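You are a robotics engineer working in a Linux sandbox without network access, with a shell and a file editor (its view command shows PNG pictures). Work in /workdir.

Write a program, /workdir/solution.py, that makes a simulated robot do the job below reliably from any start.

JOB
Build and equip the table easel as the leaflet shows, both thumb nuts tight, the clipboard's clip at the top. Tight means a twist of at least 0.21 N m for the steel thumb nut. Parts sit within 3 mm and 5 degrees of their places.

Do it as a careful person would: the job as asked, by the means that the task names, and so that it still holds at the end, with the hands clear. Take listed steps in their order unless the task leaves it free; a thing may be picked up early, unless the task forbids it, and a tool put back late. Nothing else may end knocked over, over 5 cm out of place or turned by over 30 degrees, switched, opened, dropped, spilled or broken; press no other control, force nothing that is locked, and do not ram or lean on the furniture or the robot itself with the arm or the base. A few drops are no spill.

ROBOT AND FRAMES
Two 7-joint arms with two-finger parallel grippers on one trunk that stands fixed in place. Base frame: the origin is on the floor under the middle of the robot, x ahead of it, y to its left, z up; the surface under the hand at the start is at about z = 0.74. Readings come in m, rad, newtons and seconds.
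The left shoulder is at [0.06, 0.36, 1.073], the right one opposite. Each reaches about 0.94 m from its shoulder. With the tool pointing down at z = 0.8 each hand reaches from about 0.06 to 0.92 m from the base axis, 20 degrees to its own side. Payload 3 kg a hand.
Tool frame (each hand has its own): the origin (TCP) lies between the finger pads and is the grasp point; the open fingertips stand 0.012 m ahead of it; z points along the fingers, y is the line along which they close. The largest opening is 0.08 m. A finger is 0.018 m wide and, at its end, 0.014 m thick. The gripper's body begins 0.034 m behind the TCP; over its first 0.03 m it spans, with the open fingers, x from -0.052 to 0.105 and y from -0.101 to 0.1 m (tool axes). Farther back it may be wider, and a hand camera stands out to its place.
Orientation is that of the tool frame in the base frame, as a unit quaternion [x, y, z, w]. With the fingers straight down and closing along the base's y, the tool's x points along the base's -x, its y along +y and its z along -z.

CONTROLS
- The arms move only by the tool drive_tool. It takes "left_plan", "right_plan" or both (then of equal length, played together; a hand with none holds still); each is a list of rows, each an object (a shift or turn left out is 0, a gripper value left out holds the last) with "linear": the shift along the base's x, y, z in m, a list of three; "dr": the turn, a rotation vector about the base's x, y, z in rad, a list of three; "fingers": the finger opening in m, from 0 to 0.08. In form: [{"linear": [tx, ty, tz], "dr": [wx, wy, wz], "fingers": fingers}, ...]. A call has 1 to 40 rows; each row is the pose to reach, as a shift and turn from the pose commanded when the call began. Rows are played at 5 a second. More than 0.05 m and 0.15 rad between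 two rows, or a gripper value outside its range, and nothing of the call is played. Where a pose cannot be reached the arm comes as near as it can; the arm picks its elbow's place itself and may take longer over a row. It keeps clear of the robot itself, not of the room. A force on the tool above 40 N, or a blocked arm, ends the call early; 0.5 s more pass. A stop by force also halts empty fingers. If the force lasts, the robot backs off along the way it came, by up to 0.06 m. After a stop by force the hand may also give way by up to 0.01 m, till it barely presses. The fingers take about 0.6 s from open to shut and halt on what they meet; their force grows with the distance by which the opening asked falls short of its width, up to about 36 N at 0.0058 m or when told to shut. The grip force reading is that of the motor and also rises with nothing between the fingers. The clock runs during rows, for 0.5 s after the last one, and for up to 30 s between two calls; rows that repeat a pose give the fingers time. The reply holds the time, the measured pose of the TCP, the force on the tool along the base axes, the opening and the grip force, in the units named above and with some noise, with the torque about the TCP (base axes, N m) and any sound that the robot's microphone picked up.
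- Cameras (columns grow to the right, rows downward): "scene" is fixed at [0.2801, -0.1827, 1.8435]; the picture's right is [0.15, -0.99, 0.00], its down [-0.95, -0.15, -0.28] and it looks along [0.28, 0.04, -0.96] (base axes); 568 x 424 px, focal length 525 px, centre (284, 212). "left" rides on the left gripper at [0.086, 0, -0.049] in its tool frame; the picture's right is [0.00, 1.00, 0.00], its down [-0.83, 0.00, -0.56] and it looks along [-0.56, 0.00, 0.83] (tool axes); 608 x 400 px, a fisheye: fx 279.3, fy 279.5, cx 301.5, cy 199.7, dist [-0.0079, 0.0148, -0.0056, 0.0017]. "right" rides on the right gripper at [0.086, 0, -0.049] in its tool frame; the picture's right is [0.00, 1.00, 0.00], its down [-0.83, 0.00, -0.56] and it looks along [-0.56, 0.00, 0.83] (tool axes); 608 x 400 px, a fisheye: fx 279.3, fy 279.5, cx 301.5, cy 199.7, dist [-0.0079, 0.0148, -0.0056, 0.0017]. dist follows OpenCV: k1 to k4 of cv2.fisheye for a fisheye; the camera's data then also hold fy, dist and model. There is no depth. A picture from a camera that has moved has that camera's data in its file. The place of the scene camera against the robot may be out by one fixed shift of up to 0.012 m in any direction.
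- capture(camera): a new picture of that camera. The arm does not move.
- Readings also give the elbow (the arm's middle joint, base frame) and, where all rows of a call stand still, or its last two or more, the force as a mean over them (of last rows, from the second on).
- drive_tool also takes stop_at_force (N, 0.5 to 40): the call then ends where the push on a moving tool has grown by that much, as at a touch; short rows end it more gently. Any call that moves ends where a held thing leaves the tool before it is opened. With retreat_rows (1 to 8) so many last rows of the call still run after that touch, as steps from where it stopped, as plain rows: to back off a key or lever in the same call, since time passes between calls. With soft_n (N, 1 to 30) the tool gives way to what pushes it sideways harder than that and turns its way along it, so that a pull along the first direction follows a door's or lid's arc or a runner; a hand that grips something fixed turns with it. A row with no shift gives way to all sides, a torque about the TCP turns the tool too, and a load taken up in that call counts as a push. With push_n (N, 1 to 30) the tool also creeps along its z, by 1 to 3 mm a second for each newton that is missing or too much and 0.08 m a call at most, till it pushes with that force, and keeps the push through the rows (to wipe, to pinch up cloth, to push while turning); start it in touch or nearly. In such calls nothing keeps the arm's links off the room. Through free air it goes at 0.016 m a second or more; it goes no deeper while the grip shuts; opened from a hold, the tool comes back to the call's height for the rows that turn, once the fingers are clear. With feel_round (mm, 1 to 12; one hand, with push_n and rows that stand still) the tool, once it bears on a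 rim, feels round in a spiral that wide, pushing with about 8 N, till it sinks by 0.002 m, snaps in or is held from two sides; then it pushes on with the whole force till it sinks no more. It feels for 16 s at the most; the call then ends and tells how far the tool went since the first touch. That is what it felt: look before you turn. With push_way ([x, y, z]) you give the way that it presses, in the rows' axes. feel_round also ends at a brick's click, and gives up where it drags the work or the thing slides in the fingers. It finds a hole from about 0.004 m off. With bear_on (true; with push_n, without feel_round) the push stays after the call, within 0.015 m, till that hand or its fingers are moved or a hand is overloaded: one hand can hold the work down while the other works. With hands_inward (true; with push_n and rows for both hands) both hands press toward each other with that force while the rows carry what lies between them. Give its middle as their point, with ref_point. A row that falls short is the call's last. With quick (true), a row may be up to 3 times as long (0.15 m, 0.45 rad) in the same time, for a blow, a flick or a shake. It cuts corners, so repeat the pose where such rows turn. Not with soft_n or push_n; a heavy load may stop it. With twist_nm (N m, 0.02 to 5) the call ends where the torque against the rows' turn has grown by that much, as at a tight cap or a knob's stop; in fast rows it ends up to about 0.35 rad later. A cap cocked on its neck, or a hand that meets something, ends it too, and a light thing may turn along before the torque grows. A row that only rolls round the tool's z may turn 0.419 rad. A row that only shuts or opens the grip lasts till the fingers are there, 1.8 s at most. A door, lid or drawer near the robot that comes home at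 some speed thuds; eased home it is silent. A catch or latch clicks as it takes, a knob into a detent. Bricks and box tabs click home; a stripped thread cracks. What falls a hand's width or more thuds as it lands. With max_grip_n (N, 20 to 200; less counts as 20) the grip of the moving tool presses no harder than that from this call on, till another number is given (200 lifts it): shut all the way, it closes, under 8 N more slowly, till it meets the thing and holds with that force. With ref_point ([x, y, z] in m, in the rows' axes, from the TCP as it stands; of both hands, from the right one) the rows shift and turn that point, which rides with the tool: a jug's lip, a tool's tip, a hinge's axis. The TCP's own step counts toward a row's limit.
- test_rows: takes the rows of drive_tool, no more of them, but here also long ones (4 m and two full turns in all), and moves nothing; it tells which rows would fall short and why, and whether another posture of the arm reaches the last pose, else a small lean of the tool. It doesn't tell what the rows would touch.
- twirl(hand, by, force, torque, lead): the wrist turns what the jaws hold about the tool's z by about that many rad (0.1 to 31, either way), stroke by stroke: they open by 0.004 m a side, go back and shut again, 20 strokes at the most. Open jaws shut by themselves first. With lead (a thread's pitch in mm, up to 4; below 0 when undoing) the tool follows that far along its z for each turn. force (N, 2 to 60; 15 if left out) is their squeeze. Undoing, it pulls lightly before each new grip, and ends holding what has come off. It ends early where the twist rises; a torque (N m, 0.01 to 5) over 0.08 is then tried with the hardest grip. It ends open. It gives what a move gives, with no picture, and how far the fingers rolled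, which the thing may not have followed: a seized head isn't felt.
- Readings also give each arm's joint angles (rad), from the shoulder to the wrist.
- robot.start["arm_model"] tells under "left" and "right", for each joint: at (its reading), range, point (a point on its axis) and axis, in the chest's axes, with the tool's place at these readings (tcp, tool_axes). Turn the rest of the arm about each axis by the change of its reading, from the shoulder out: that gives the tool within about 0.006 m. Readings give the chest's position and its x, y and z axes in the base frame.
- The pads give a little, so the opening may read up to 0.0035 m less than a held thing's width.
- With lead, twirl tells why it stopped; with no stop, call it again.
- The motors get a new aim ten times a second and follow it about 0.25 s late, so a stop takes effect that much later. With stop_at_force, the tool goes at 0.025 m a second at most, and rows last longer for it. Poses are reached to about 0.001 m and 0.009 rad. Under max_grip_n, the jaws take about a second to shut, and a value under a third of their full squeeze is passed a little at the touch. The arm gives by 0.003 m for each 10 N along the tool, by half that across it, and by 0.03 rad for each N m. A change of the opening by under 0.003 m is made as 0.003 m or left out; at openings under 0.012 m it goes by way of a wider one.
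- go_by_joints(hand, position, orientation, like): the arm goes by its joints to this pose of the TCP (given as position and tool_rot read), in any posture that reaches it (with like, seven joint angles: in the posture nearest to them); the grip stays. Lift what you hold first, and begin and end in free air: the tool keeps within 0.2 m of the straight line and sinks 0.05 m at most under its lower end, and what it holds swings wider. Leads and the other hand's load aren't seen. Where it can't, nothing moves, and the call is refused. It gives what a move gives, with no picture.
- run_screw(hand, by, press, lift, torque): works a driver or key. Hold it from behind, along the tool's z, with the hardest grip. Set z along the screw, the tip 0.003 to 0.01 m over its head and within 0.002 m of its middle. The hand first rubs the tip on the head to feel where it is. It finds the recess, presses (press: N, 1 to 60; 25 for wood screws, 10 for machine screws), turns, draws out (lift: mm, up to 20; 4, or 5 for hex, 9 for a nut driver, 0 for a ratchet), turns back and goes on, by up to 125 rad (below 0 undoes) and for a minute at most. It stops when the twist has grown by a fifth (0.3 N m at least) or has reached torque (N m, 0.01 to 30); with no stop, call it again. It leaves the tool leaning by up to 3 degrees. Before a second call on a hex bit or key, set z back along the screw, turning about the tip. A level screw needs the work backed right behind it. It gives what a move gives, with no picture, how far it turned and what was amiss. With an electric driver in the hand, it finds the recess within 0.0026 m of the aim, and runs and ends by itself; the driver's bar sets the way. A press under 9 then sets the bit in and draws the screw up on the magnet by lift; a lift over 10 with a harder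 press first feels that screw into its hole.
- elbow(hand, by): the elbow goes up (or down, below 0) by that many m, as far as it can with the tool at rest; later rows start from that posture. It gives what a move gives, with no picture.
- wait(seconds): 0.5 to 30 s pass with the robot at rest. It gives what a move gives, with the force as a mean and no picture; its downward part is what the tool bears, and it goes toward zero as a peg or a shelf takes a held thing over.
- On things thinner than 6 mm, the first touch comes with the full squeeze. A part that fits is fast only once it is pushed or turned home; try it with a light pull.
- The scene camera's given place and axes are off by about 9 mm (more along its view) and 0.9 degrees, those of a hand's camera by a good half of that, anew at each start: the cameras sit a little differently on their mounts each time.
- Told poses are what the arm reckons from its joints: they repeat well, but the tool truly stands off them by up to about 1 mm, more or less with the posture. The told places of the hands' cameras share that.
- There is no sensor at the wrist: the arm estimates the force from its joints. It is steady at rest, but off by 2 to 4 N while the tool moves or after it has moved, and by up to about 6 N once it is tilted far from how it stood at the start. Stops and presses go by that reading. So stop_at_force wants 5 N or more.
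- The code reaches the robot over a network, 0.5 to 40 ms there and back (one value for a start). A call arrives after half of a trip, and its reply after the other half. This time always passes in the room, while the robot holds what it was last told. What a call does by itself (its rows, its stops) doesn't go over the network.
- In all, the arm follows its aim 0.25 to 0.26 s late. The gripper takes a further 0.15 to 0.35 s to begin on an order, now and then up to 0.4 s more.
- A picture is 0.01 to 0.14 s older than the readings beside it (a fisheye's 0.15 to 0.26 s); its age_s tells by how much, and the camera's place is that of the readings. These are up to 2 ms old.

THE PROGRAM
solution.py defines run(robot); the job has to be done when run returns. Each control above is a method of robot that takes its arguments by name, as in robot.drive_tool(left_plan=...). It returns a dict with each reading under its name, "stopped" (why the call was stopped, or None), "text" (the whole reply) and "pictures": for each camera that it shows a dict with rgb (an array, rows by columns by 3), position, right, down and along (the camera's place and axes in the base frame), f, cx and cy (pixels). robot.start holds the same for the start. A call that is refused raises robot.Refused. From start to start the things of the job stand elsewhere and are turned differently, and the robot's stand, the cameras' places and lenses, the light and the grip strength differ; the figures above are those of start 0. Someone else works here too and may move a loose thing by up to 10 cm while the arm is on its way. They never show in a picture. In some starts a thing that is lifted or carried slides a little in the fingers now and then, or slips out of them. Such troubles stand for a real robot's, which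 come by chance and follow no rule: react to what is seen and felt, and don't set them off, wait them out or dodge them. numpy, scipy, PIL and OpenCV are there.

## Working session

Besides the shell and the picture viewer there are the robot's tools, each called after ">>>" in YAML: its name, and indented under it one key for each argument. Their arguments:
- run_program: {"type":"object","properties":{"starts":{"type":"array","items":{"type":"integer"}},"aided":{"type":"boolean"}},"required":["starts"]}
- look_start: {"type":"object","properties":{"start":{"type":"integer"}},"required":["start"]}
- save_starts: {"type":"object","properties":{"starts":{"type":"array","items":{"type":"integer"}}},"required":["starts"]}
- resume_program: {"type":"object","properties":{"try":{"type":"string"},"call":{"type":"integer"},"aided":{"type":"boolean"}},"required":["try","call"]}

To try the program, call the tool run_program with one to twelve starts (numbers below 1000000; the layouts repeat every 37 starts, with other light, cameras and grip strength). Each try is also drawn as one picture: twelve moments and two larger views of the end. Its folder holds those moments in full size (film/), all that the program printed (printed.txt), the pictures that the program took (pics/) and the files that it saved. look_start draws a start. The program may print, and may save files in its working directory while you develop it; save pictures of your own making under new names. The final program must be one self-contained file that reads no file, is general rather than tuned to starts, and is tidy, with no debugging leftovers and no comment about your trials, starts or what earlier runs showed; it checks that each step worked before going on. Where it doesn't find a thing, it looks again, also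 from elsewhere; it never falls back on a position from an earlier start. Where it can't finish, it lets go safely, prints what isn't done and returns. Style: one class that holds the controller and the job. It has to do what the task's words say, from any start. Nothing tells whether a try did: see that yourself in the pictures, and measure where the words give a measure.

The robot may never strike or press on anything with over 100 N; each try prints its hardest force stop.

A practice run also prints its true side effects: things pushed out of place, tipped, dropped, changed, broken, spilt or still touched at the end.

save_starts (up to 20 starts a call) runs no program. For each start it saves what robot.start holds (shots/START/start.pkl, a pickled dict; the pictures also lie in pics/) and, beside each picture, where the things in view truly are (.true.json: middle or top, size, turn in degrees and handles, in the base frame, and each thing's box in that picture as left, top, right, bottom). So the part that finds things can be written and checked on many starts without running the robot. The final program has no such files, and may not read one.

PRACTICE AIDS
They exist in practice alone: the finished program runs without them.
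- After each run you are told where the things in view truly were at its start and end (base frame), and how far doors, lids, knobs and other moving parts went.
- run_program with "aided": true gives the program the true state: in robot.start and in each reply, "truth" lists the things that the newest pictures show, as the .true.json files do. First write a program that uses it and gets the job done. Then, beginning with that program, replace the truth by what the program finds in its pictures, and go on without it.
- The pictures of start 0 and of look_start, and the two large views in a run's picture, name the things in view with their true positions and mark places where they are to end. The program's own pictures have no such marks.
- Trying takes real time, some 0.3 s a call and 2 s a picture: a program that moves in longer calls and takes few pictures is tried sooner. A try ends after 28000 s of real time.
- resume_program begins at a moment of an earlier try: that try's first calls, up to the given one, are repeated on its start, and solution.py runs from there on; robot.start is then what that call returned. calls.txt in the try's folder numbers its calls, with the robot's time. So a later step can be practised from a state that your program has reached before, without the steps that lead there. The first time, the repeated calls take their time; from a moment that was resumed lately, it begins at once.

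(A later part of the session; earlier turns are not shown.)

```bash
cd /workdir; cat src/f_handle.py
```

```text
    # ------------------------------------------------------------ planning

    def jaws_for(self, arm, T, width, solids):
        """The widest useful opening with which the hand can come in to a grip, even a little too low; or None."""
        def free(spare, low=0.0):
            return all(leeway(arm, shift(z=-low) @ T @ shift(z=-back), width + spare, solids) >= 0 for back in (0, 0.012, 0.03))

        if not free(4 * MM):
            return None
        lows = (0, 2.5 * MM) if free(4 * MM, 2.5 * MM) else (0,)
        return width + next((spare for spare in (16 * MM, 10 * MM, 6 * MM) if all(free(spare, low) for low in lows)), 4 * MM)

    def plan(self, thing, goal, start=None, arms=None, without=(), beside=()):
        """The easiest way for one hand to take a thing and set it down at a goal, or None.

        With a start the thing is taken as lying there, beside some more solids.  If it is in a hand, that grip is kept.
        A peg is held so that the camera looks down on its hole.
        """
        holder = next((arm for arm in self.arms if arm.load is thing and start is None), None)
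        table = [Record(T=inv(thing.in_hand), width=holder.opening, cost=0)] if holder else GRIPS[thing.kind]
        if thing.kind == "peg" and goal[2, 2] > 0.9:
            table = [grip for grip in table if apply(grip.T, CAMERA)[2] > 25 * MM]
        if not table:
            return None
        poses = np.array([thing.T if start is None else start] + [goal @ S for S in alike(thing.kind)])
        tools = shift(z=1.5 * MM if holder else 0) @ poses[:, None] @ np.array([grip.T for grip in table])
        slant = np.arccos(-tools[..., 2, 2].clip(-1, 1))
        solids, options, known = self.solids(thing, *without), [], {}
        for arm in [holder] if holder else arms or self.arms:
            effort = strain(arm, tools) + strain(arm, shift(z=0.04) @ tools) + np.where(slant < 69 * DEG, 0.5 * slant ** 2, np.inf)
            total = effort[1:] + (0.1 * norm(tools[1:] - tools[0], axis=(2, 3)) if holder else effort[0])
            total += np.array([grip.cost for grip in table]) + 0.1 * arm.parked
            options += [(total[i, g], arm, i + 1, g) for i, g in np.argwhere(np.isfinite(total))]

        def jaws(arm, i, g):
            key = arm.name, (tools[i, g].round(5) + 0.0).tobytes()
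            if key not in known:
                around = solids + moved(poses[i], SHAPES[thing.kind].solids) * (not holder) + ([] if i else list(beside))
                known[key] = self.jaws_for(arm, tools[i, g], table[g].width, around)
            return known[key]

        for cost, arm, i, g in sorted(options, key=lambda option: option[0]):
            opening = holder.opening if holder else jaws(arm, 0, g)
            if opening and jaws(arm, i, g):
                return Record(cost=cost, thing=thing, arm=arm, grip=table[g], goal=poses[i], jaws=opening, release=jaws(arm, i, g))
        return None

    # ------------------------------------------------------------ measuring

    def in_view(self, *without):
        """All that can hide something from a camera."""
        held = [arm.load for arm in self.arms if arm.load and not any(arm.load is thing for thing in without)]
        return self.solids(*without) + [s for thing in held for s in moved(thing.T, SHAPES[thing.kind].solids)]

    def mounted(self, *names):
        """The parts that are in their joints: all, or those of the joints named."""
        return [thing for thing in self.things if thing.joint and (not names or thing.joint.name in names)]

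    def doubt_all(self):
        """Marks for a check all parts that merely lie on the easel and aren't covered by the clipboard."""
        covered = ("middle slat", "top slat") if self.mounted("clipboard") else ()
        self.doubted = [thing for thing in self.mounted() if thing.joint.hosts and thing.joint.name not in covered]

    def set_plate(self, T):
        self.plate = T
        for thing in self.things:
            if thing.seat is not None:
                thing.T = T @ thing.seat

    def measure_easel(self, view, span=0.015):
        """Corrects the pose of the plate with all that is on it, if the view shows enough of them.

        If it has been pushed it is looked for within the span.
        """
        parts = self.mounted()
        easel = joined((np.eye(4), PLATE), *((thing.seat, SHAPES[thing.kind]) for thing in parts))
        others = [s for s in self.in_view(*parts) if min(norm(s.middle - apply(self.plate, own.middle)) for own in PLATE.solids) > 1e-6]
        if len(visible_edges(view, easel, self.plate, others)) < 120:
            return
        flat, spread = shift(z=self.stand[2, 3] - self.plate[2, 3]) @ levelled(self.plate), (2, 2, 0.8, 0.2, 0.2, 0.7)
        found = fit([view], easel, self.plate, spread, others, (6, 4, 2.5, 1.5), prior=flat)
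        if found.support < 0.62:
            pivot = view.tool[:3, 3] if span < 0.02 else flat[:3, 3]
            poses = [about(pivot, turn(z=a)) @ flat for a in steps(10 + 100 * span, 1) * DEG]
            poses = search([view], easel, poses, grid(*[steps(span, max(1.5 * MM, span / 24))] * 2, [0]), others, 2)
            found = max(found, best_fit([view], easel, poses, spread, others, (5, 3, 2, 1.5)), key=lambda result: result.support)
        self.trace("easel", view, easel, found, self.plate, others)
        if found.support < 0.43:
            self.astray.append(view.T[:3, 2])
            raise RuntimeError("the easel isn't seen where it was")
        if self.plate_offset(found.T) > 0.015:
            self.doubt_all()
        self.astray = []
        self.set_plate(found.T)

    def measure_load(self, arm, view, fresh=False):
        """Corrects the pose of a held part.

        One picture can't tell a shift sideways from one downward.  A part that is fresh in the fingers may be
        a little off sideways; else it is taken to have sunk between the pads, unless many edges plainly say otherwise.
        """
        thing = arm.load
        frame = arm.tool @ turn(y=np.arctan2(-arm.tool[2, 0], -arm.tool[2, 2]))
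        model, others = joined((inv(frame) @ thing.T, SHAPES[thing.kind])), self.in_view(thing)
        caught, sunk, loose = (0.6, 0.15, 0.12, 0.25, 0.35, 0.3), (0.15, 0.15, 1, 0.25, 0.35, 0.3), (2, 0.5, 1, 0.5, 3, 0.5)
        for spread in [caught] * fresh + [sunk]:
            found = fit([view], model, frame, spread, others, (4, 2.5, 1.5))
            if norm((found.T - frame)[:3, 3]) < 1.3 * MM:
                break
        down = grid([0], [0], np.arange(0.001, 0.012, 0.0005))
        anywhere = grid(steps(0.016, 0.001), [0], np.arange(-0.004, 0.016, 0.001))
        doubtful = found.support < 0.8 or norm((found.T - frame)[:3, 3]) > 0.9 * MM
        for angles, shifts, spread, reach, misses in (([0], down, sunk, 3, 6), ([0], np.zeros((1, 3)), loose, 6, 10),
                                                      (steps(30, 3) * DEG, anywhere, loose, 3, 10)):
            if doubtful and (found.misses >= misses or found.support < 0.5):
                poses = search([view], model, [frame @ turn(y=a) for a in angles], shifts @ frame[:3, :3].T, others, keep=5)
                slid = best_fit([view], model, poses, spread, others, (reach, 4, 2.5, 1.5))
                found = slid if slid.support > found.support + 0.06 and slid.count > max(found.count, 12) else found
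        self.trace("load", view, model, found, frame, others)
        if found.support < 0.5:
            raise RuntimeError(f"the {thing.kind} isn't seen in the hand")
        thing.T = found.T @ inv(frame) @ thing.T
        thing.in_hand = inv(arm.tool) @ thing.T

    def measure_thing(self, thing, views, spread=(3, 3, 0.7, 0.7, 0.7, 2), reaches=(6, 4, 2.5, 1.5), least=0.6):
        """Corrects the pose of a thing.  Tells whether it was seen."""
        found = fit(views, SHAPES[thing.kind], thing.T, spread, self.in_view(thing), reaches)
        self.trace(thing.kind, views[0], SHAPES[thing.kind], found, thing.T, self.in_view(thing))
        seen = found.support > least and found.count > 5
        if seen:
            thing.T = found.T
        return seen

    def check_place(self, thing, arm):
        """Makes sure that a loose thing lies where it is thought to be; else it counts as lost."""
        view = self.look(arm)
        if len(visible_edges(view, SHAPES[thing.kind], thing.T, self.in_view(thing))) < 25:
            view = self.look_at(apply(thing.T, middle_of(thing.kind)), 0.16, [arm])
        if not self.measure_thing(thing, [view]):
            self.forget(thing)
            raise RuntimeError(f"the {thing.kind} isn't where it was")
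        self.lay(thing, thing.T)

    def seat_of(self, joint, like=None):
        """Where a joint's part belongs, given where its hosts are; of the equal poses the one most like that given."""
        seat = self.plate @ joint.seat
        hosts = self.mounted(*joint.hosts) if joint.hosts else []
        if hosts:
            offsets, pins = [], []
            for host in hosts:
                nominal = min((self.plate @ host.joint.seat @ S for S in alike(host.kind)), key=lambda T: norm(T - host.T))
                pins.append((0, host.joint.seat[1, 3], 0))
                offsets.append(apply(inv(seat) @ host.T @ inv(nominal) @ seat, pins[-1]) - pins[-1])
            yaw = (offsets[-1][0] - offsets[0][0]) / (pins[0][1] - pins[-1][1]) if len(hosts) > 1 else 0
            seat = seat @ pose(np.mean(offsets, 0)) @ turn(z=yaw)
        if like is not None and joint.kind in ROUND:
            return seat @ turn(z=yaw_of(inv(seat) @ like))
        return seat if like is None else min((seat @ S for S in alike(joint.kind)), key=lambda T: norm(T - like))

    def measure_seat(self, joint, view):
        """Corrects the poses of the easel and of the parts that carry a joint."""
        self.measure_easel(view)
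        for host in self.mounted(*joint.hosts) if joint.hosts else []:
            if self.measure_thing(host, [view], (0.6, 0.6, 0.3, 0.5, 0.2, 0.3), (4, 2.5, 1.5), 0.48):
                host.seat = inv(self.plate) @ host.T
            elif joint.kind == "peg":
                self.doubted.append(host)
                raise RuntimeError(f"the {host.joint.name} isn't seen in its place")

    def measure_joint(self, joint, arm):
        """Measures the held part and, unless that hides it, its seat in the same picture.  Gives the seat."""
        view = self.look(arm)
        if joint.kind != "clipboard":
            self.measure_seat(joint, view)
        self.measure_load(arm, view)
        return self.seat_of(joint, arm.load.T)

    def misfit(self, thing, joint):
        """How far a part is from its seat, as a share of what is allowed."""
        error = untwist(inv(self.seat_of(joint, thing.T)) @ thing.T)
        self.trace("sits", error)
        if joint.kind == "nut":
            error[2] = max(0, error[2] - 3.5 * MM) if error[2] > 0 else min(0, error[2] + joint.seat[2, 3] - NUT_SEAT)
        return max(norm(error[:3]) / (2.4 * MM), norm(error[3:]) / (4 * DEG))

    def sits_well(self, thing, joint, views):
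        """Whether the views show a part in its joint."""
        spread = (1, 1, 1, 1, 1, 1) if len(views) == 1 else (2, 2, 2, 3, 3, 2)
        return self.measure_thing(thing, views, spread) and self.misfit(thing, joint) < 1

    def verify(self, thing, joint, views):
        """Checks that a part is in its joint, with up to two closer looks; else it counts as lost, with all that it carries."""
        expected = thing.T
        for looks in range(3):
            if views and self.sits_well(thing, joint, views):
                seat = inv(self.plate) @ self.seat_of(joint, thing.T)
                thing.joint, thing.seat = joint, thing.seat if joint.name in self.tight else seat
                return self.set_plate(self.plate)
            if looks < 2:
                thing.T, reach = expected, 0.16 if thing.kind in ROUND else 0.24
                views = [self.look_at(apply(expected, middle_of(thing.kind)), reach, unlike=[view.T[:3, 2] for view in views])] + views[:looks]
                self.measure_easel(views[0])
        for other in [thing] + [other for other in self.mounted() if joint.name in other.joint.hosts]:
            self.forget(other)
        raise RuntimeError(f"the {joint.name} doesn't sit in its place")

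    def trace(self, *items):
        pass

    # ------------------------------------------------------------ handling

    def creep(self, arm, goal, force=6, stride=1.5 * MM):
        """Goes slowly to a pose.  Tells whether something stopped the hand."""
        return bool(self.go(arm, goal, stride=stride, rest=2, stop_at_force=force))

    def approach(self, arm, thing, hold, opening):
        """Brings a hand before a hold on a loose thing and measures the thing anew."""
        self.travel(arm, thing.T @ hold @ shift(z=-0.035), opening)
        before = arm.tool
        self.check_place(thing, arm)
        if arm.tool is not before:
            self.travel(arm, thing.T @ hold @ shift(z=-0.035), opening)

    def grasp(self, plan):
        """Closes a hand on the thing before it.  Tells whether it has it; if not, the hand has drawn back."""
        arm, grip, thing = plan.arm, plan.grip, plan.thing
        goal = thing.T @ grip.T
        self.go(arm, goal @ shift(z=-0.028), rest=1)
        blocked = self.creep(arm, goal, 8, 5 * MM) and norm((arm.tool - goal)[:3, 3]) > 2 * MM
        if not blocked:
            self.set_fingers(arm, 0, max_grip_n=grip.force)
        if blocked or not -4.5 * MM < arm.opening - grip.width < 3 * MM:
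            self.release(arm, plan.jaws)
            return False
        thing.in_hand = inv(arm.tool) @ thing.T
        thing.in_hand[1, 3] = inv(grip.T)[1, 3]
        arm.load, thing.seat, thing.width, thing.tries = thing, None, arm.opening, 0
        return True

    def pick(self, plan):
        """Takes a thing and lifts it; if it slides far in the fingers meanwhile, it is put back."""
        arm, thing = plan.arm, plan.thing
        self.approach(arm, thing, plan.grip.T, plan.jaws)
        thing.origin = thing.T
        if not self.grasp(plan):
            self.forget(thing)
            raise RuntimeError(f"the {thing.kind} wasn't caught")
        caught, out = thing.in_hand, thing.T[:3, 2] if thing.T[2, 2] > 0.9 else UP
        self.go(arm, pose(0.018 * out) @ arm.tool, stride=6 * MM, rest=3)
        self.measure_load(arm, self.look(arm), fresh=True)
        if norm((thing.in_hand @ inv(caught))[:3, 3]) > 5.5 * MM:
            self.creep(arm, pose((thing.origin - thing.T)[:3, 3]) @ arm.tool)
            self.release(arm, plan.jaws)
            self.lay(thing, thing.origin)
            raise RuntimeError(f"the {thing.kind} slid in the fingers")

    def aim(self, arm, goal):
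        """The tool's pose that puts its load at a goal."""
        return goal @ inv(arm.load.in_hand)

    def release(self, arm, opening):
        arm.load = None
        self.set_fingers(arm, opening)
        self.go(arm, arm.tool @ shift(z=-0.035), stride=0.012, rest=3)

    def set_down(self, plan):
        """Takes a thing to a free spot.  If it is let go at a tilt it has to be found anew."""
        arm, thing = plan.arm, plan.thing
        if not arm.load:
            self.pick(plan)
            plan = self.plan(thing, plan.goal) or plan
        self.travel(arm, self.aim(arm, shift(z=0.016) @ plan.goal))
        self.measure_load(arm, self.look(arm))
        self.go(arm, self.aim(arm, shift(z=0.008) @ plan.goal), stride=5 * MM, rest=1)
        self.creep(arm, self.aim(arm, shift(z=-0.5 * MM) @ plan.goal))
        self.release(arm, plan.release)
        self.lay(thing, plan.goal)
        if plan.goal[2, 2] < 0.99:
            self.forget(thing)
        else:
            self.check_place(thing, arm)

    def hover(self, joint, arm, above):
        """Brings the held part to a pose given in its seat's frame, measuring both anew after each move.  Gives the seat."""
        for _ in range(5):
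            seat = self.measure_joint(joint, arm)
            error = untwist(inv(seat @ above) @ arm.load.T)
            self.trace("error", error)
            if norm(error[:2]) < 0.55 * MM and norm(error[3:]) < 0.7 * DEG and -1.5 * MM < error[2] < 4 * MM:
                break
            if norm(error[3:]) > 5 * DEG and not self.plan(arm.load, seat):
                raise RuntimeError(f"the {joint.kind} has turned in the fingers")
            self.go(arm, self.aim(arm, seat @ above), stride=5 * MM, rest=3)
        return seat

    def press_in(self, joint, arm, seat):
        """Lowers the held part into its seat; where it catches on the rim it is felt in."""
        for force in (6, 9):
            self.creep(arm, self.aim(arm, seat @ shift(z=-MM)), force)
            self.trace("after", untwist(inv(seat) @ arm.load.T), arm.force)
            if (inv(seat) @ arm.load.T)[2, 3] < 1.8 * MM:
                return
        self.drive(arm, [arm.aimed] * 2, push_n=8, push_way=(-seat[:3, 2]).tolist(), feel_round=3)
        self.trace("felt", untwist(inv(seat) @ arm.load.T), self.robot.last["text"][-300:], arm.force)

    def ease_in(self, joint, arm, seat):
        """Lowers a peg step by step, as the slat's free end bears no force.  Gives up as soon as the hand lags or the slat tips."""
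        slat = self.mounted(*joint.hosts)[0]
        fulcrum = seat @ place(0, -np.sign(joint.seat[1, 3]) * 31, -1)
        model, supports = joined((inv(fulcrum) @ slat.T, SHAPES[slat.kind])), []
        for depth in np.array([-0.6, 0.4, 1.4, 2.4, 3.6, 4.9, 6.2, 7.4, 8.4]) * MM:
            self.go(arm, self.aim(arm, seat @ shift(z=joint.entry - depth)), stride=1.5 * MM, rest=3)
            view, others = self.look(arm), self.in_view(slat)
            found = best_fit([view], model, [fulcrum @ turn(x=a) for a in steps(3, 1.5) * DEG], (0.5, 0.5, 0.15, 2, 0.2, 0.3), others)
            self.trace("tip", view, model, found, fulcrum, others)
            self.trace("step", untwist(inv(seat) @ arm.load.T), arm.force)
            supports.append(found.support)
            lags = depth < 8 * MM and (inv(seat) @ arm.load.T)[2, 3] > joint.entry - depth + MM
            if lags or found.support < max(0.4, supports[0] - 0.22) or abs(untwist(inv(fulcrum) @ found.T)[3]) > 1.3 * DEG:
                self.go(arm, pose((depth + 4 * MM) * seat[:3, 2]) @ arm.tool, stride=MM, rest=3)
                return False
        return True

    def insert(self, joint, plan):
        """Puts the held part into its seat.

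        Further tries with a peg are shifted along the line of sight, where the picture tells least.
        The clipboard comes down a little short of the lip and is slid against it.
        """
        arm, thing = plan.arm, plan.thing
        aside = place(x={"clipboard": 2.5, "cheek": -0.8}.get(joint.kind, 0))
        above = aside @ shift(z=joint.entry + 4 * MM)
        self.travel(arm, self.aim(arm, plan.goal @ above @ shift(z=3 * MM)))
        for offset in np.array([0, 0, 1, -1, 2, -2]) * MM:
            seat = self.hover(joint, arm, above)
            if joint.kind == "peg":
                if self.ease_in(joint, arm, pose(offset * np.cross(arm.tool[:3, 1], -seat[:3, 2])) @ seat):
                    return seat
                continue
            self.press_in(joint, arm, seat @ aside)
            if joint.kind == "clipboard":
                self.go(arm, self.aim(arm, seat @ shift(x=-0.5 * MM)), stride=MM)
            seat = self.measure_joint(joint, arm)
            error = untwist(inv(seat) @ thing.T)
            self.trace("seated", error)
            if error[2] < (3.5 if joint.kind == "nut" else 2.2) * MM and norm(error[:2]) < 2.5 * MM and norm(error[3:]) < 3 * DEG:
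                return seat
            self.go(arm, self.aim(arm, seat @ above @ shift(*error[:2], 2 * MM)), stride=4 * MM, rest=3)
        raise RuntimeError(f"the {joint.name} didn't go into its seat")

    def mount(self, joint, plan):
        """Puts a part into its joint and checks that it sits there."""
        arm, thing = plan.arm, plan.thing
        if not arm.load:
            if joint.kind == "clipboard":
                self.travel(arm, plan.goal @ plan.grip.T @ shift(z=-0.05), OPEN)
                view = self.look(arm)
                self.measure_seat(joint, view)
                for part in self.mounted():
                    if part.joint.hosts:
                        self.verify(part, part.joint, [view])
            self.pick(plan)
            plan = self.plan(thing, self.seat_of(joint))
            if not plan:
                raise RuntimeError(f"the {thing.kind} doesn't lie well in the fingers")
        seat = self.insert(joint, plan)
        self.release(arm, plan.release)
        self.lay(thing, seat)
        views = [] if joint.kind == "clipboard" else [self.look(arm)]
        for view in views:
            self.measure_easel(view)
        self.verify(thing, joint, views)
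        for slat in self.mounted(*joint.hosts) if joint.kind == "peg" else []:
            self.verify(slat, slat.joint, views)

    # ------------------------------------------------------------ the nuts

    def stroke(self, arm, axis, solids):
        """The best run of tool poses, in the frame of a nut on an axis, through which a hand can turn it clockwise."""
        best = None
        for lean in (0, 5, -5, 10, -10):
            tools = np.array([place(yaw=-a) @ shift(z=NUT_GRIP) @ turn(y=lean * DEG) @ DOWN for a in np.arange(0, 720, 7.5)])
            effort = strain(arm, axis @ tools)
            able = [np.isfinite(e) and leeway(arm, axis @ T, 36 * MM, solids) >= -MM for e, T in zip(effort[:48], tools)] * 2
            for first in range(48):
                count = (able[first:first + 23] + [False]).index(False)
                if count >= 8:
                    cost = 30 / count + effort[first:first + count].mean() + (lean / 7) ** 2
                    if not best or cost < best.cost:
                        best = Record(cost=cost, arm=arm, tools=tools[first:first + count])
        return best

    def tighten(self, nut):
        """Runs a nut down its stud stroke by stroke.

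        It is tight once it stands on its washer and three strokes in a row have at once met a twist well
        above the one asked for, with a harder one to follow, or once the pads have slipped round it for two turns.
        """
        stud = nut.joint.seat[:2, 3]
        plans = [self.stroke(arm, self.plate @ shift(*stud, NUT_SEAT), self.solids(nut)) for arm in self.arms]
        if not any(plans):
            raise RuntimeError(f"no hand can turn the {nut.joint.name}")
        plan = min(filter(None, plans), key=lambda plan: plan.cost)
        arm, height, firm, slipped, axis = plan.arm, nut.seat[2, 3], 0, 0.0, None
        self.trace("stroke", arm.name, len(plan.tools), mm(plan.tools[0] @ DOWN))
        self.travel(arm, self.plate @ shift(*stud, height + 0.02) @ plan.tools[0], 36 * MM)
        for _ in range(70):
            view = self.look(arm)
            self.measure_easel(view)
            if not self.measure_thing(nut, [view], (0.3, 0.3, 0.7 if axis is not None else 2, 0.1, 0.1, 0), (5, 3, 2, 1.5)):
                self.release(arm, 36 * MM)
                self.doubted.append(nut)
                raise RuntimeError(f"the {nut.joint.name} isn't seen on its stud")
            height = np.clip((inv(self.plate) @ nut.T)[2, 3], NUT_SEAT, STUD_TOP * MM)
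            nut.seat = shift(*stud, height)
            if height < NUT_SEAT + 1.5 * MM and (firm > 3 or slipped > 4 * np.pi):
                break
            if axis is None or norm(apply(self.plate, (*stud, 0))[:2] - axis[:2, 3]) > 2 * MM:
                axis = self.plate @ shift(*stud) if axis is None else pose(apply(self.plate, (*stud, 0)), axis[:3, :3])
                self.go(arm, axis @ shift(z=height) @ plan.tools[0], stride=5 * MM)
            self.set_fingers(arm, 0, max_grip_n=200)
            start = heading_of(arm, arm.tool)
            rows = [axis @ shift(z=max(NUT_SEAT, height - 0.5 * MM) - 0.02 * i * PITCH) @ T for i, T in enumerate(plan.tools[1:])]
            stopped = self.drive(arm, rows[:7] if firm else rows, twist_nm=(0.3, 0.3, 0.42, 0.55)[firm % 4])
            turned = start - heading_of(arm, arm.tool)
            self.trace("turned", round(turned, 2), round(height / MM, 1), arm.moment[2], bool(stopped), firm, round(slipped, 1))
            firm = firm % 4 + 1 if firm == 3 or stopped and turned < 0.8 else 0
            slipped += turned * (height < NUT_SEAT + 0.7 * MM)
            self.drive(arm, [arm.aimed] * 2, 36 * MM)
            nut.seat = shift(*stud, max(NUT_SEAT, height - PITCH * turned / (2 * np.pi)))
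            self.go(arm, axis @ shift(z=nut.seat[2, 3]) @ plan.tools[0], rest=3)
        else:
            raise RuntimeError(f"the {nut.joint.name} didn't get tight")
        self.tight.add(nut.joint.name)
        self.go(arm, shift(z=0.03) @ arm.tool, stride=0.01, rest=3)
```

```bash
cd /workdir; cat src/e_control.py
```

```text
# ---------------------------------------------------------------- the robot and its job

class EaselJob:
    """Drives the robot, keeps track of the parts and builds the easel.

    A step that fails raises RuntimeError with the reason.
    """

    def __init__(self, robot):
        self.robot = robot
        start = robot.start
        self.arms = []
        for name, side in (("left", 1), ("right", -1)):
            shoulder = start["chest position"] + np.array(start["arm_model"][name]["point"][0]) @ start["chest axes"]
            self.arms.append(Record(name=name, side=side, shoulder=shoulder, load=None, parked=False))
        self.stand = self.plate = None
        self.things, self.lost, self.doubted, self.tight = [], [], [], set()
        self.searched, self.astray, self.restored = [], [], []
        self.ready = self.checked = False
        self.note(start)
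        for arm in self.arms:
            arm.aimed, arm.mount = arm.tool, inv(arm.tool) @ make_view(start["pictures"][arm.name]).T

    # ------------------------------------------------------------ moving

    def note(self, reply):
        for arm in self.arms:
            rotation = Rotation.from_quat(reply[arm.name + "_tool_rot"]).as_matrix()
            arm.tool = pose(reply[arm.name + "_position"], rotation)
            arm.opening = reply[arm.name + "_gripper_width"]
            arm.force = np.array(reply[arm.name + "_wrist_force"])
            arm.moment = np.array(reply[arm.name + "_moment"])
            arm.joints = np.array(reply[arm.name + "_joint angles"])
            if arm.load:
                arm.load.T = arm.tool @ arm.load.in_hand
        if "thud" in reply.get("heard", ""):
            self.doubt_all()
        return reply

    def drive(self, arm, poses, fingers=None, **options):
        """Plays the poses as rows.  Gives the reason if the arm was stopped.

        Rows count from the pose last commanded.  The readings scatter about that, so they correct it only a little at a time.
        """
        arm.parked = False
        while poses:
            rows = []
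            for T in poses[:40]:
                rotation = untwist(T @ inv(arm.aimed))[3:]
                if norm(rotation) > 2.9:
                    break
                rows.append({"linear": (T - arm.aimed)[:3, 3].tolist(), "dr": rotation.tolist()})
            if fingers is not None:
                rows[0]["fingers"] = float(np.clip(fingers, 0, OPEN))
            reply = self.note(self.robot.drive_tool(**{arm.name + "_plan": rows}, **options))
            last, poses, fingers = poses[len(rows) - 1], poses[len(rows):], None
            lag = untwist(inv(last) @ arm.tool)
            cut_short = reply["stopped"] or "push_n" in options or norm(lag[:3]) > 2.5 * MM
            arm.aimed = last if poses and not reply["stopped"] else arm.tool if cut_short else last @ twist(lag / 4)
            if arm.load and ("left the tool" in str(reply["stopped"]) or arm.opening < arm.load.width - 4 * MM):
                thing, arm.load = arm.load, None
                self.forget(thing)
                self.go(arm, shift(z=0.03) @ arm.tool, stride=0.01, fingers=thing.width + 0.01)
                raise RuntimeError(f"the {thing.kind} slipped out of the fingers")
            if reply["stopped"]:
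                return reply["stopped"]
            if any("out of reach" in key for key in reply):
                return "out of reach"
        return None

    def go(self, arm, *goals, stride=0.04, rest=2, **options):
        """Goes through the goals in straight lines and comes to rest."""
        poses, start = [], arm.tool
        for goal in goals:
            poses += between(arm, start, goal, stride) + [goal]
            start = goal
        return self.drive(arm, poses + [start] * (rest - 1), **options)

    def set_fingers(self, arm, opening, **options):
        self.drive(arm, [arm.aimed] * 3, opening, **options)

    def solids(self, *without):
        """All that stands in the way, but for the things named and those in the hands."""
        skip = {id(thing) for thing in (*without, *(arm.load for arm in self.arms))}
        placed = [s for thing in self.things if id(thing) not in skip for s in moved(thing.T, SHAPES[thing.kind].solids)]
        return moved(self.stand, STAND.solids + [TABLE_TOP]) + moved(self.plate, PLATE.solids) + placed

    def gap(self, arm, T, opening, solids, limit=0.015):
        """What the hand and its load have to spare at a pose, up to a limit."""
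        room = leeway(arm, T, opening, solids, limit)
        return min(room, distance(arm.load.kind, T @ arm.load.in_hand, solids, limit)) if arm.load else room

    def skim(self, arm, way, level, opening, solids):
        """The way between its two ends, raised to the level and over all that lies beneath; None if that isn't free or in reach."""
        flat, heights = [shift(z=-T[2, 3]) @ T for T in way], []

        def in_reach(efforts):
            able = np.isfinite(np.r_[strain(arm, way[0]), efforts])
            return len(able) == 1 or able[able.argmax():].all()

        if not in_reach(np.min([strain(arm, shift(z=level + rise) @ np.array(flat)) for rise in (0, 0.05, 0.1)], 0)[2:-2]):
            return None
        ends = [(T, max(self.gap(arm, T, opening, solids) - 0.5 * MM, 1.5 * MM)) for T in (way[0], way[-1])]

        def apart(T, end):
            return norm((T - end)[:3, 3]) + 0.1 * norm(untwist(T @ inv(end))[3:])

        def free(T, margin):
            return self.gap(arm, T, opening, solids) >= min(margin, *(room + 0.1 * apart(T, end) for end, room in ends))

        for T in flat:
            low, high = level, level if free(shift(z=level) @ T, 13 * MM) else level + 0.192
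            while high - low > 4 * MM:
                middle = (low + high) / 2
                low, high = (low, middle) if free(shift(z=middle) @ T, 13 * MM) else (middle, high)
            heights.append(high)
        heights[0], heights[-1] = max(heights[0], way[0][2, 3]), max(heights[-1], way[-1][2, 3])
        steps_apart = np.abs(np.subtract.outer(*[np.arange(len(way))] * 2))
        heights = np.max(np.array(heights) - 0.018 * np.maximum(steps_apart - 1, 0), 1)
        heights = np.minimum(np.maximum.accumulate(heights), np.maximum.accumulate(heights[::-1])[::-1])
        corners = [way[0]] + [shift(z=z) @ T for z, T in zip(heights, flat)] + [way[-1]]
        dense = [T for A, B in zip(corners, corners[1:]) if apart(A, B) > 1e-6 for T in between(arm, A, B, 0.012, 0.065)]
        inner = [T for T in dense if min(apart(T, end) for end, _ in ends) > 0.02]
        if in_reach([strain(arm, T) for T in inner]) and all(free(T, 3 * MM) for T in inner):
            return dense or [way[-1]]
        return None

    def route(self, arm, goal, opening):
        """A free way to the goal: for an empty hand well above the table, for a load as low as can be."""
        solids, start = self.solids(), arm.tool
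        lower, higher = sorted((start[2, 3], goal[2, 3]))
        span = norm((goal - start)[:2, 3])
        levels = [lower] if arm.load else [max(higher, min(self.stand[2, 3] + 0.1, higher + 0.2 * span)), lower]
        for back, swerve, level in grid((0, 0.04, 0.1, 0.2), (0, 0.5, -0.5), levels):
            found = []
            for share in (0.5, 0.9, 0.1) if arm.load and not swerve else (0.5,):
                middle = blend(arm, start, goal, 0.5, share)
                middle = about(middle[:3, 3], turn(z=swerve)) @ middle
                middle[:2, 3] += back * unit((arm.shoulder - middle[:3, 3])[:2])
                way = [start] + between(arm, start, middle, 0.012, 0.065) + between(arm, middle, goal, 0.012, 0.065)
                found.append(self.skim(arm, way, level, opening, solids))
            if any(found):
                return min(filter(None, found), key=lambda poses: sum(T[2, 3] - lower + 0.01 for T in poses))
        raise RuntimeError(f"the {arm.name} hand has no free way")

    def travel(self, arm, goal, fingers=None):
        """Takes a hand to a pose round all that is known, once the other hand is out of its way."""
        for other in self.arms:
            if not other.parked and (other is not arm or abs(arm.joints[2]) > 1.4 and not arm.load):
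                self.park(other)
        self.follow(arm, goal, fingers)

    def follow(self, arm, goal, fingers=None):
        """Goes along a free way, the slower the less room there is, as the arm cuts corners."""
        opening, solids = max(fingers or 0, arm.opening), self.solids()
        poses = [arm.tool] + self.route(arm, goal, opening)
        strides = [max(6 * MM, self.gap(arm, T, opening, solids, 0.025 if arm.load else 0.045)) for T in poses]
        stopped = self.drive(arm, paced(poses, strides) + [goal] * 3, fingers)
        if stopped:
            raise RuntimeError(f"the {arm.name} hand didn't arrive: {stopped}")

    def park(self, arm):
        """Takes a hand aside.  There its elbow, which drifts as the arm works, is set upright again."""
        aside = tool_pose((0.62, 0.53 * arm.side, 0.98), -UP, 0)
        self.follow(arm, aside)
        if abs(arm.joints[2]) > 0.4 and not arm.load:
            with contextlib.suppress(self.robot.Refused):
                self.note(self.robot.go_by_joints(hand=arm.name, position=aside[:3, 3].tolist(), orientation=[0, 1, 0, 0],
                                                  like=[0.3 * arm.side, 0.25, 0, 2.0, 0, 0.9, 0.3 * arm.side]))
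                arm.aimed = arm.tool
        arm.parked = True

    # ------------------------------------------------------------ looking

    def look(self, arm):
        view = make_view(self.robot.capture(camera=arm.name)["pictures"][arm.name])
        view.tool, view.T = arm.tool, arm.tool @ arm.mount
        view.blinds = moved(arm.tool, finger_solids(arm.opening) + [PALM])
        return view

    def viewpoint(self, arms, target, distance, steep=0.7, unlike=()):
        """An arm and a pose from which its camera sees the target, from above rather, and not along the ways given."""
        solids, options = self.solids(), []
        for arm in arms:
            ray = arm.mount[:3, 2] + 0.15 * arm.mount[:3, 1]
            turns = np.array([turn(z=heading) @ turn(y=lean) @ DOWN for heading, lean in grid(np.arange(0, 360, 30), steps(36, 12)) * DEG])
            ways = turns[:, :3, :3] @ unit(ray)
            turns[:, :3, 3] = target - distance * ways - turns[:, :3, :3] @ arm.mount[:3, 3]
            cost = 2 * strain(arm, turns) + steep * np.arccos(-ways[:, 2].clip(-1, 1)) + np.arccos(-turns[:, 2, 2].clip(-1, 1))
            cost += 0.05 * norm(turns - arm.tool, axis=(1, 2)) + 0.3 * arm.parked + 3 * bool(arm.load)
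            cost += sum(4 * np.maximum(0.7 - norm(ways - way, axis=1), 0) for way in unlike)
            options += [(c, arm, T) for c, T in zip(cost, turns) if np.isfinite(c)]
        for _, arm, T in sorted(options, key=lambda option: option[0]):
            blocked = hidden((T @ arm.mount)[:3, 3], target[None], [s for s in solids if clearance(target[None], [s]) > 3 * MM], 0)
            if not blocked[0] and self.gap(arm, T, OPEN, solids) > 8 * MM:
                return arm, T
        return None

    def look_at(self, target, distance, arms=None, **wishes):
        """A new view of the target; it comes from farther away if need be."""
        for extra in (0, 0.05, 0.12, 0.2):
            found = self.viewpoint(arms or self.arms, np.asarray(target), distance + extra, **wishes)
            if found:
                arm, T = found
                self.travel(arm, T, None if arm.load else OPEN)
                return self.look(arm)
        raise RuntimeError("a place is out of the cameras' reach")

    def find_kit(self):
        """Finds the plate from above, then the cameras' true places on the hands."""
        kit = joined((np.eye(4), PLATE), *((T, SHAPES[kind]) for kind, T in RACKED))
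        racked = kit.solids[len(PLATE.solids):]
        for x, y in ((0.46, 0.2), (0.54, 0.3), (0.42, 0.14)):
            views = []
            for arm in self.arms:
                self.go(arm, tool_pose((x, y * arm.side, 1.06), -UP, -0.25 * arm.side), rest=3, fingers=OPEN)
            for arm in self.arms:
                views.append(self.look(arm))
                self.find_fingertips(arm, views[-1])
            guess = plate_guess(views, 0.765)
            poses = search(views, kit, [guess @ turn(z=a) for a in steps(12, 1.5) * DEG], grid(*[steps(0.06, 0.005)] * 2, [0]), width=2)
            found = best_fit(views, kit, poses, (15, 15, 10, 0.3, 0.3, 2), reaches=(6, 4, 3, 2))
            if found.support > 0.45:
                break
        else:
            raise RuntimeError("the kit wasn't found")
        self.stand = self.plate = levelled(found.T)
        self.things = [Record(kind=kind, T=self.stand @ T, seat=None, joint=None) for kind, T in RACKED + [("leaflet", place(140, -70))]]
        results, seen = [], []
        for arm, view in zip(self.arms, views):
            target = apply(self.plate, (-0.02, 0.04 * arm.side - 0.04, 0))
            shown = [view]
            for _ in range(2):
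                shown.append(self.look_at(target, 0.24, [arm], unlike=[v.T[:3, 2] for v in shown[1:]]))
            results.append(calibrate(shown, self.plate, moved(self.plate, racked)))
            if results[-1].support < 0.6:
                raise RuntimeError(f"the {arm.name} camera couldn't be calibrated")
            arm.mount = results[-1].mount
            seen += shown
        change = levelled((results[0].T + results[1].T) / 2) @ inv(self.stand)
        self.stand = self.plate = change @ self.stand
        for thing in self.things:
            thing.T = change @ thing.T
        poses = [self.stand @ place(170, -70, 0, yaw) for yaw in steps(9, 1.5)]
        poses = search(seen, LEAFLET, poses, grid(steps(0.06, 0.004), steps(0.18, 0.004), [0]), self.solids(self.things[-1]), width=2)
        found = best_fit(seen, LEAFLET, poses, (10, 10, 0.5, 0.1, 0.3, 2), self.solids(self.things[-1]), (6, 4, 3, 2))
        if found.support > 0.5:
            self.things[-1].T = found.T
        self.ready = True

    def find_fingertips(self, arm, view):
        """Shifts the camera on its mount so that the fingertips are where it sees them."""
        bare = Record(**{**vars(view), "blinds": []})
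        poses = search([bare], FINGERTIPS, [arm.tool], grid(*[steps(0.021, 0.0015)] * 3), width=2)
        found = best_fit([bare], FINGERTIPS, poses, (3, 3, 3, 0.01, 0.01, 0.5))
        if found.support > 0.6:
            arm.mount = inv(found.T) @ view.T
            view.T = arm.tool @ arm.mount

    # ------------------------------------------------------------ finding loose parts

    def missing(self):
        wanted = [joint.kind for joint in JOINTS]
        return {kind for kind in wanted if wanted.count(kind) > sum(thing.kind == kind for thing in self.things)}

    def forget(self, thing):
        self.things = [other for other in self.things if other is not thing]
        self.doubted = [other for other in self.doubted if other is not thing]
        self.lost.append(thing)
        if thing.joint:
            self.tight.discard(thing.joint.name)

    def lay(self, thing, T):
        """Notes where a loose thing lies; on the plate it rides along.  A tilted round one gets a level y axis."""
        if thing.kind in ROUND and abs(T[2, 2]) < 0.99:
            T = T @ turn(z=np.arctan2(T[2, 1], T[2, 0]))
        seat = inv(self.plate) @ T
        rides = clearance(apply(seat, middle_of(thing.kind))[None] * (1, 1, 0), PLATE.solids[:1]) < MM
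        thing.T, thing.seat, thing.joint = T, seat if rides else None, None

    def adopt(self, kind, found, views):
        """Takes a fit for a missing part if it is sure or if a closer look bears it out."""
        def fits_in(T):
            others = [s for thing in self.things for s in moved(thing.T, SHAPES[thing.kind].solids)]
            middle = apply(T, middle_of(kind))
            return clearance(middle[None], others) > 2 * MM and clearance(middle[None], self.solids()) > -2 * MM

        if kind not in self.missing() or found.support < 0.55 or not fits_in(found.T):
            return
        spot = apply(found.T, middle_of(kind))
        views = showing(views, spot, self.solids())
        ways = [unit(spot - view.T[:3, 3]) for view in views]
        spread = max((angle_between(a, b) for a in ways for b in ways), default=0)
        if found.support < 0.88 or found.count < 30 or spread < 0.3 or found.T[2, 2] < 0.995:
            closer = []
            for _ in range(2):
                closer.append(self.look_at(spot, 0.16 if kind in ROUND else 0.22, unlike=[view.T[:3, 2] for view in closer]))
                found = (identify(kind, spot, closer, self.solids(), span=8 * MM) if kind in ROUND
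                         else fit(closer, SHAPES[kind], found.T, (4, 4, 4, 5, 5, 3), self.solids(), (6, 4, 3, 2, 1.5)))
                self.trace("closer " + kind, closer[0], SHAPES[kind], found, found.T, self.solids())
                if found.support < 0.55:
                    return
            if found.support < (0.64 if found.count > 80 else 0.7) or found.count < 36 or not fits_in(found.T):
                return
        self.trace("found", kind, mm(inv(self.stand) @ found.T), round(found.support, 2), round(found.count))
        self.things.append(Record(kind=kind))
        self.lay(self.things[-1], found.T)

    def spot_parts(self, views):
        """Adds the missing parts that the views show: first those that stand upright."""
        for thing in self.lost:
            if thing.kind in self.missing() - ROUND:
                near = sorted(views, key=lambda view: norm((view.T - thing.T)[:3, 3]))[:2]
                for found in sorted(trace_long_part(thing, near, self.solids()), key=lambda found: -found.support)[:4]:
                    self.adopt(thing.kind, found, near)
        for may_tilt, least in ((False, 0.8), (True, 0.55)):
            solids, tried, fits = self.solids(), [], []
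            patches = [patch for view in views for patch in strange_patches(view, solids, self.missing() & ROUND)]

            def close(patch, others, reach=15 * MM):
                return sum(other.kind == patch.kind and norm(other.spot - patch.spot) < reach for other in others)

            for patch in sorted(patches, key=lambda patch: patch.odds - 0.2 * close(patch, patches) + 0.5 * close(patch, self.searched)):
                if close(patch, tried, np.inf) < 14 and not close(patch, tried, 8 * MM):
                    tried.append(patch)
                    fits.append((patch.kind, identify(patch.kind, patch.spot, showing(views, patch.spot, solids), solids, may_tilt)))
            self.searched += tried * may_tilt
            for kind, found in sorted(fits, key=lambda item: -item[1].support * item[1].count / (item[1].count + 4))[:14]:
                if found.support > least and found.count > 12:
                    self.adopt(kind, found, views)

    def find_missing(self):
        """Looks where lost parts were last, then again and whether the plate has been pushed, then over the whole mat and beyond it."""
        last = [apply(thing.T, middle_of(thing.kind)) for thing in self.lost]
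        front = [(-120, -200), (-160, 0), (-150, 200), (-140, 400), (20, 277), (30, -230), (-150, -350)]
        wider = [(120, 420), (-120, 520), (100, 180), (-30, 0), (-210, 100), (-210, -100), (130, -200), (-120, -520), (60, -480)]
        for targets, distance in ((last, 0.2), (last, 0.28), (front, 0.26), (wider, 0.26), (front, 0.2)):
            views = []
            for target in targets if self.missing() else []:
                target = target if len(target) == 3 else apply(self.stand, np.array([*target, MAT]) * MM)
                target = np.r_[target[:2], max(self.stand[2, 3] + MAT * MM, floor_under(target, self.solids()))]
                views.append(self.look_at(target, distance))
            if views and distance == 0.28:
                with contextlib.suppress(RuntimeError):
                    self.measure_easel(views[0], 0.1)
                self.astray = []
            if views:
                self.spot_parts(views)
        if self.missing():
            raise RuntimeError("not found: " + ", ".join(sorted(self.missing())))
        self.lost, self.searched = [], []
```

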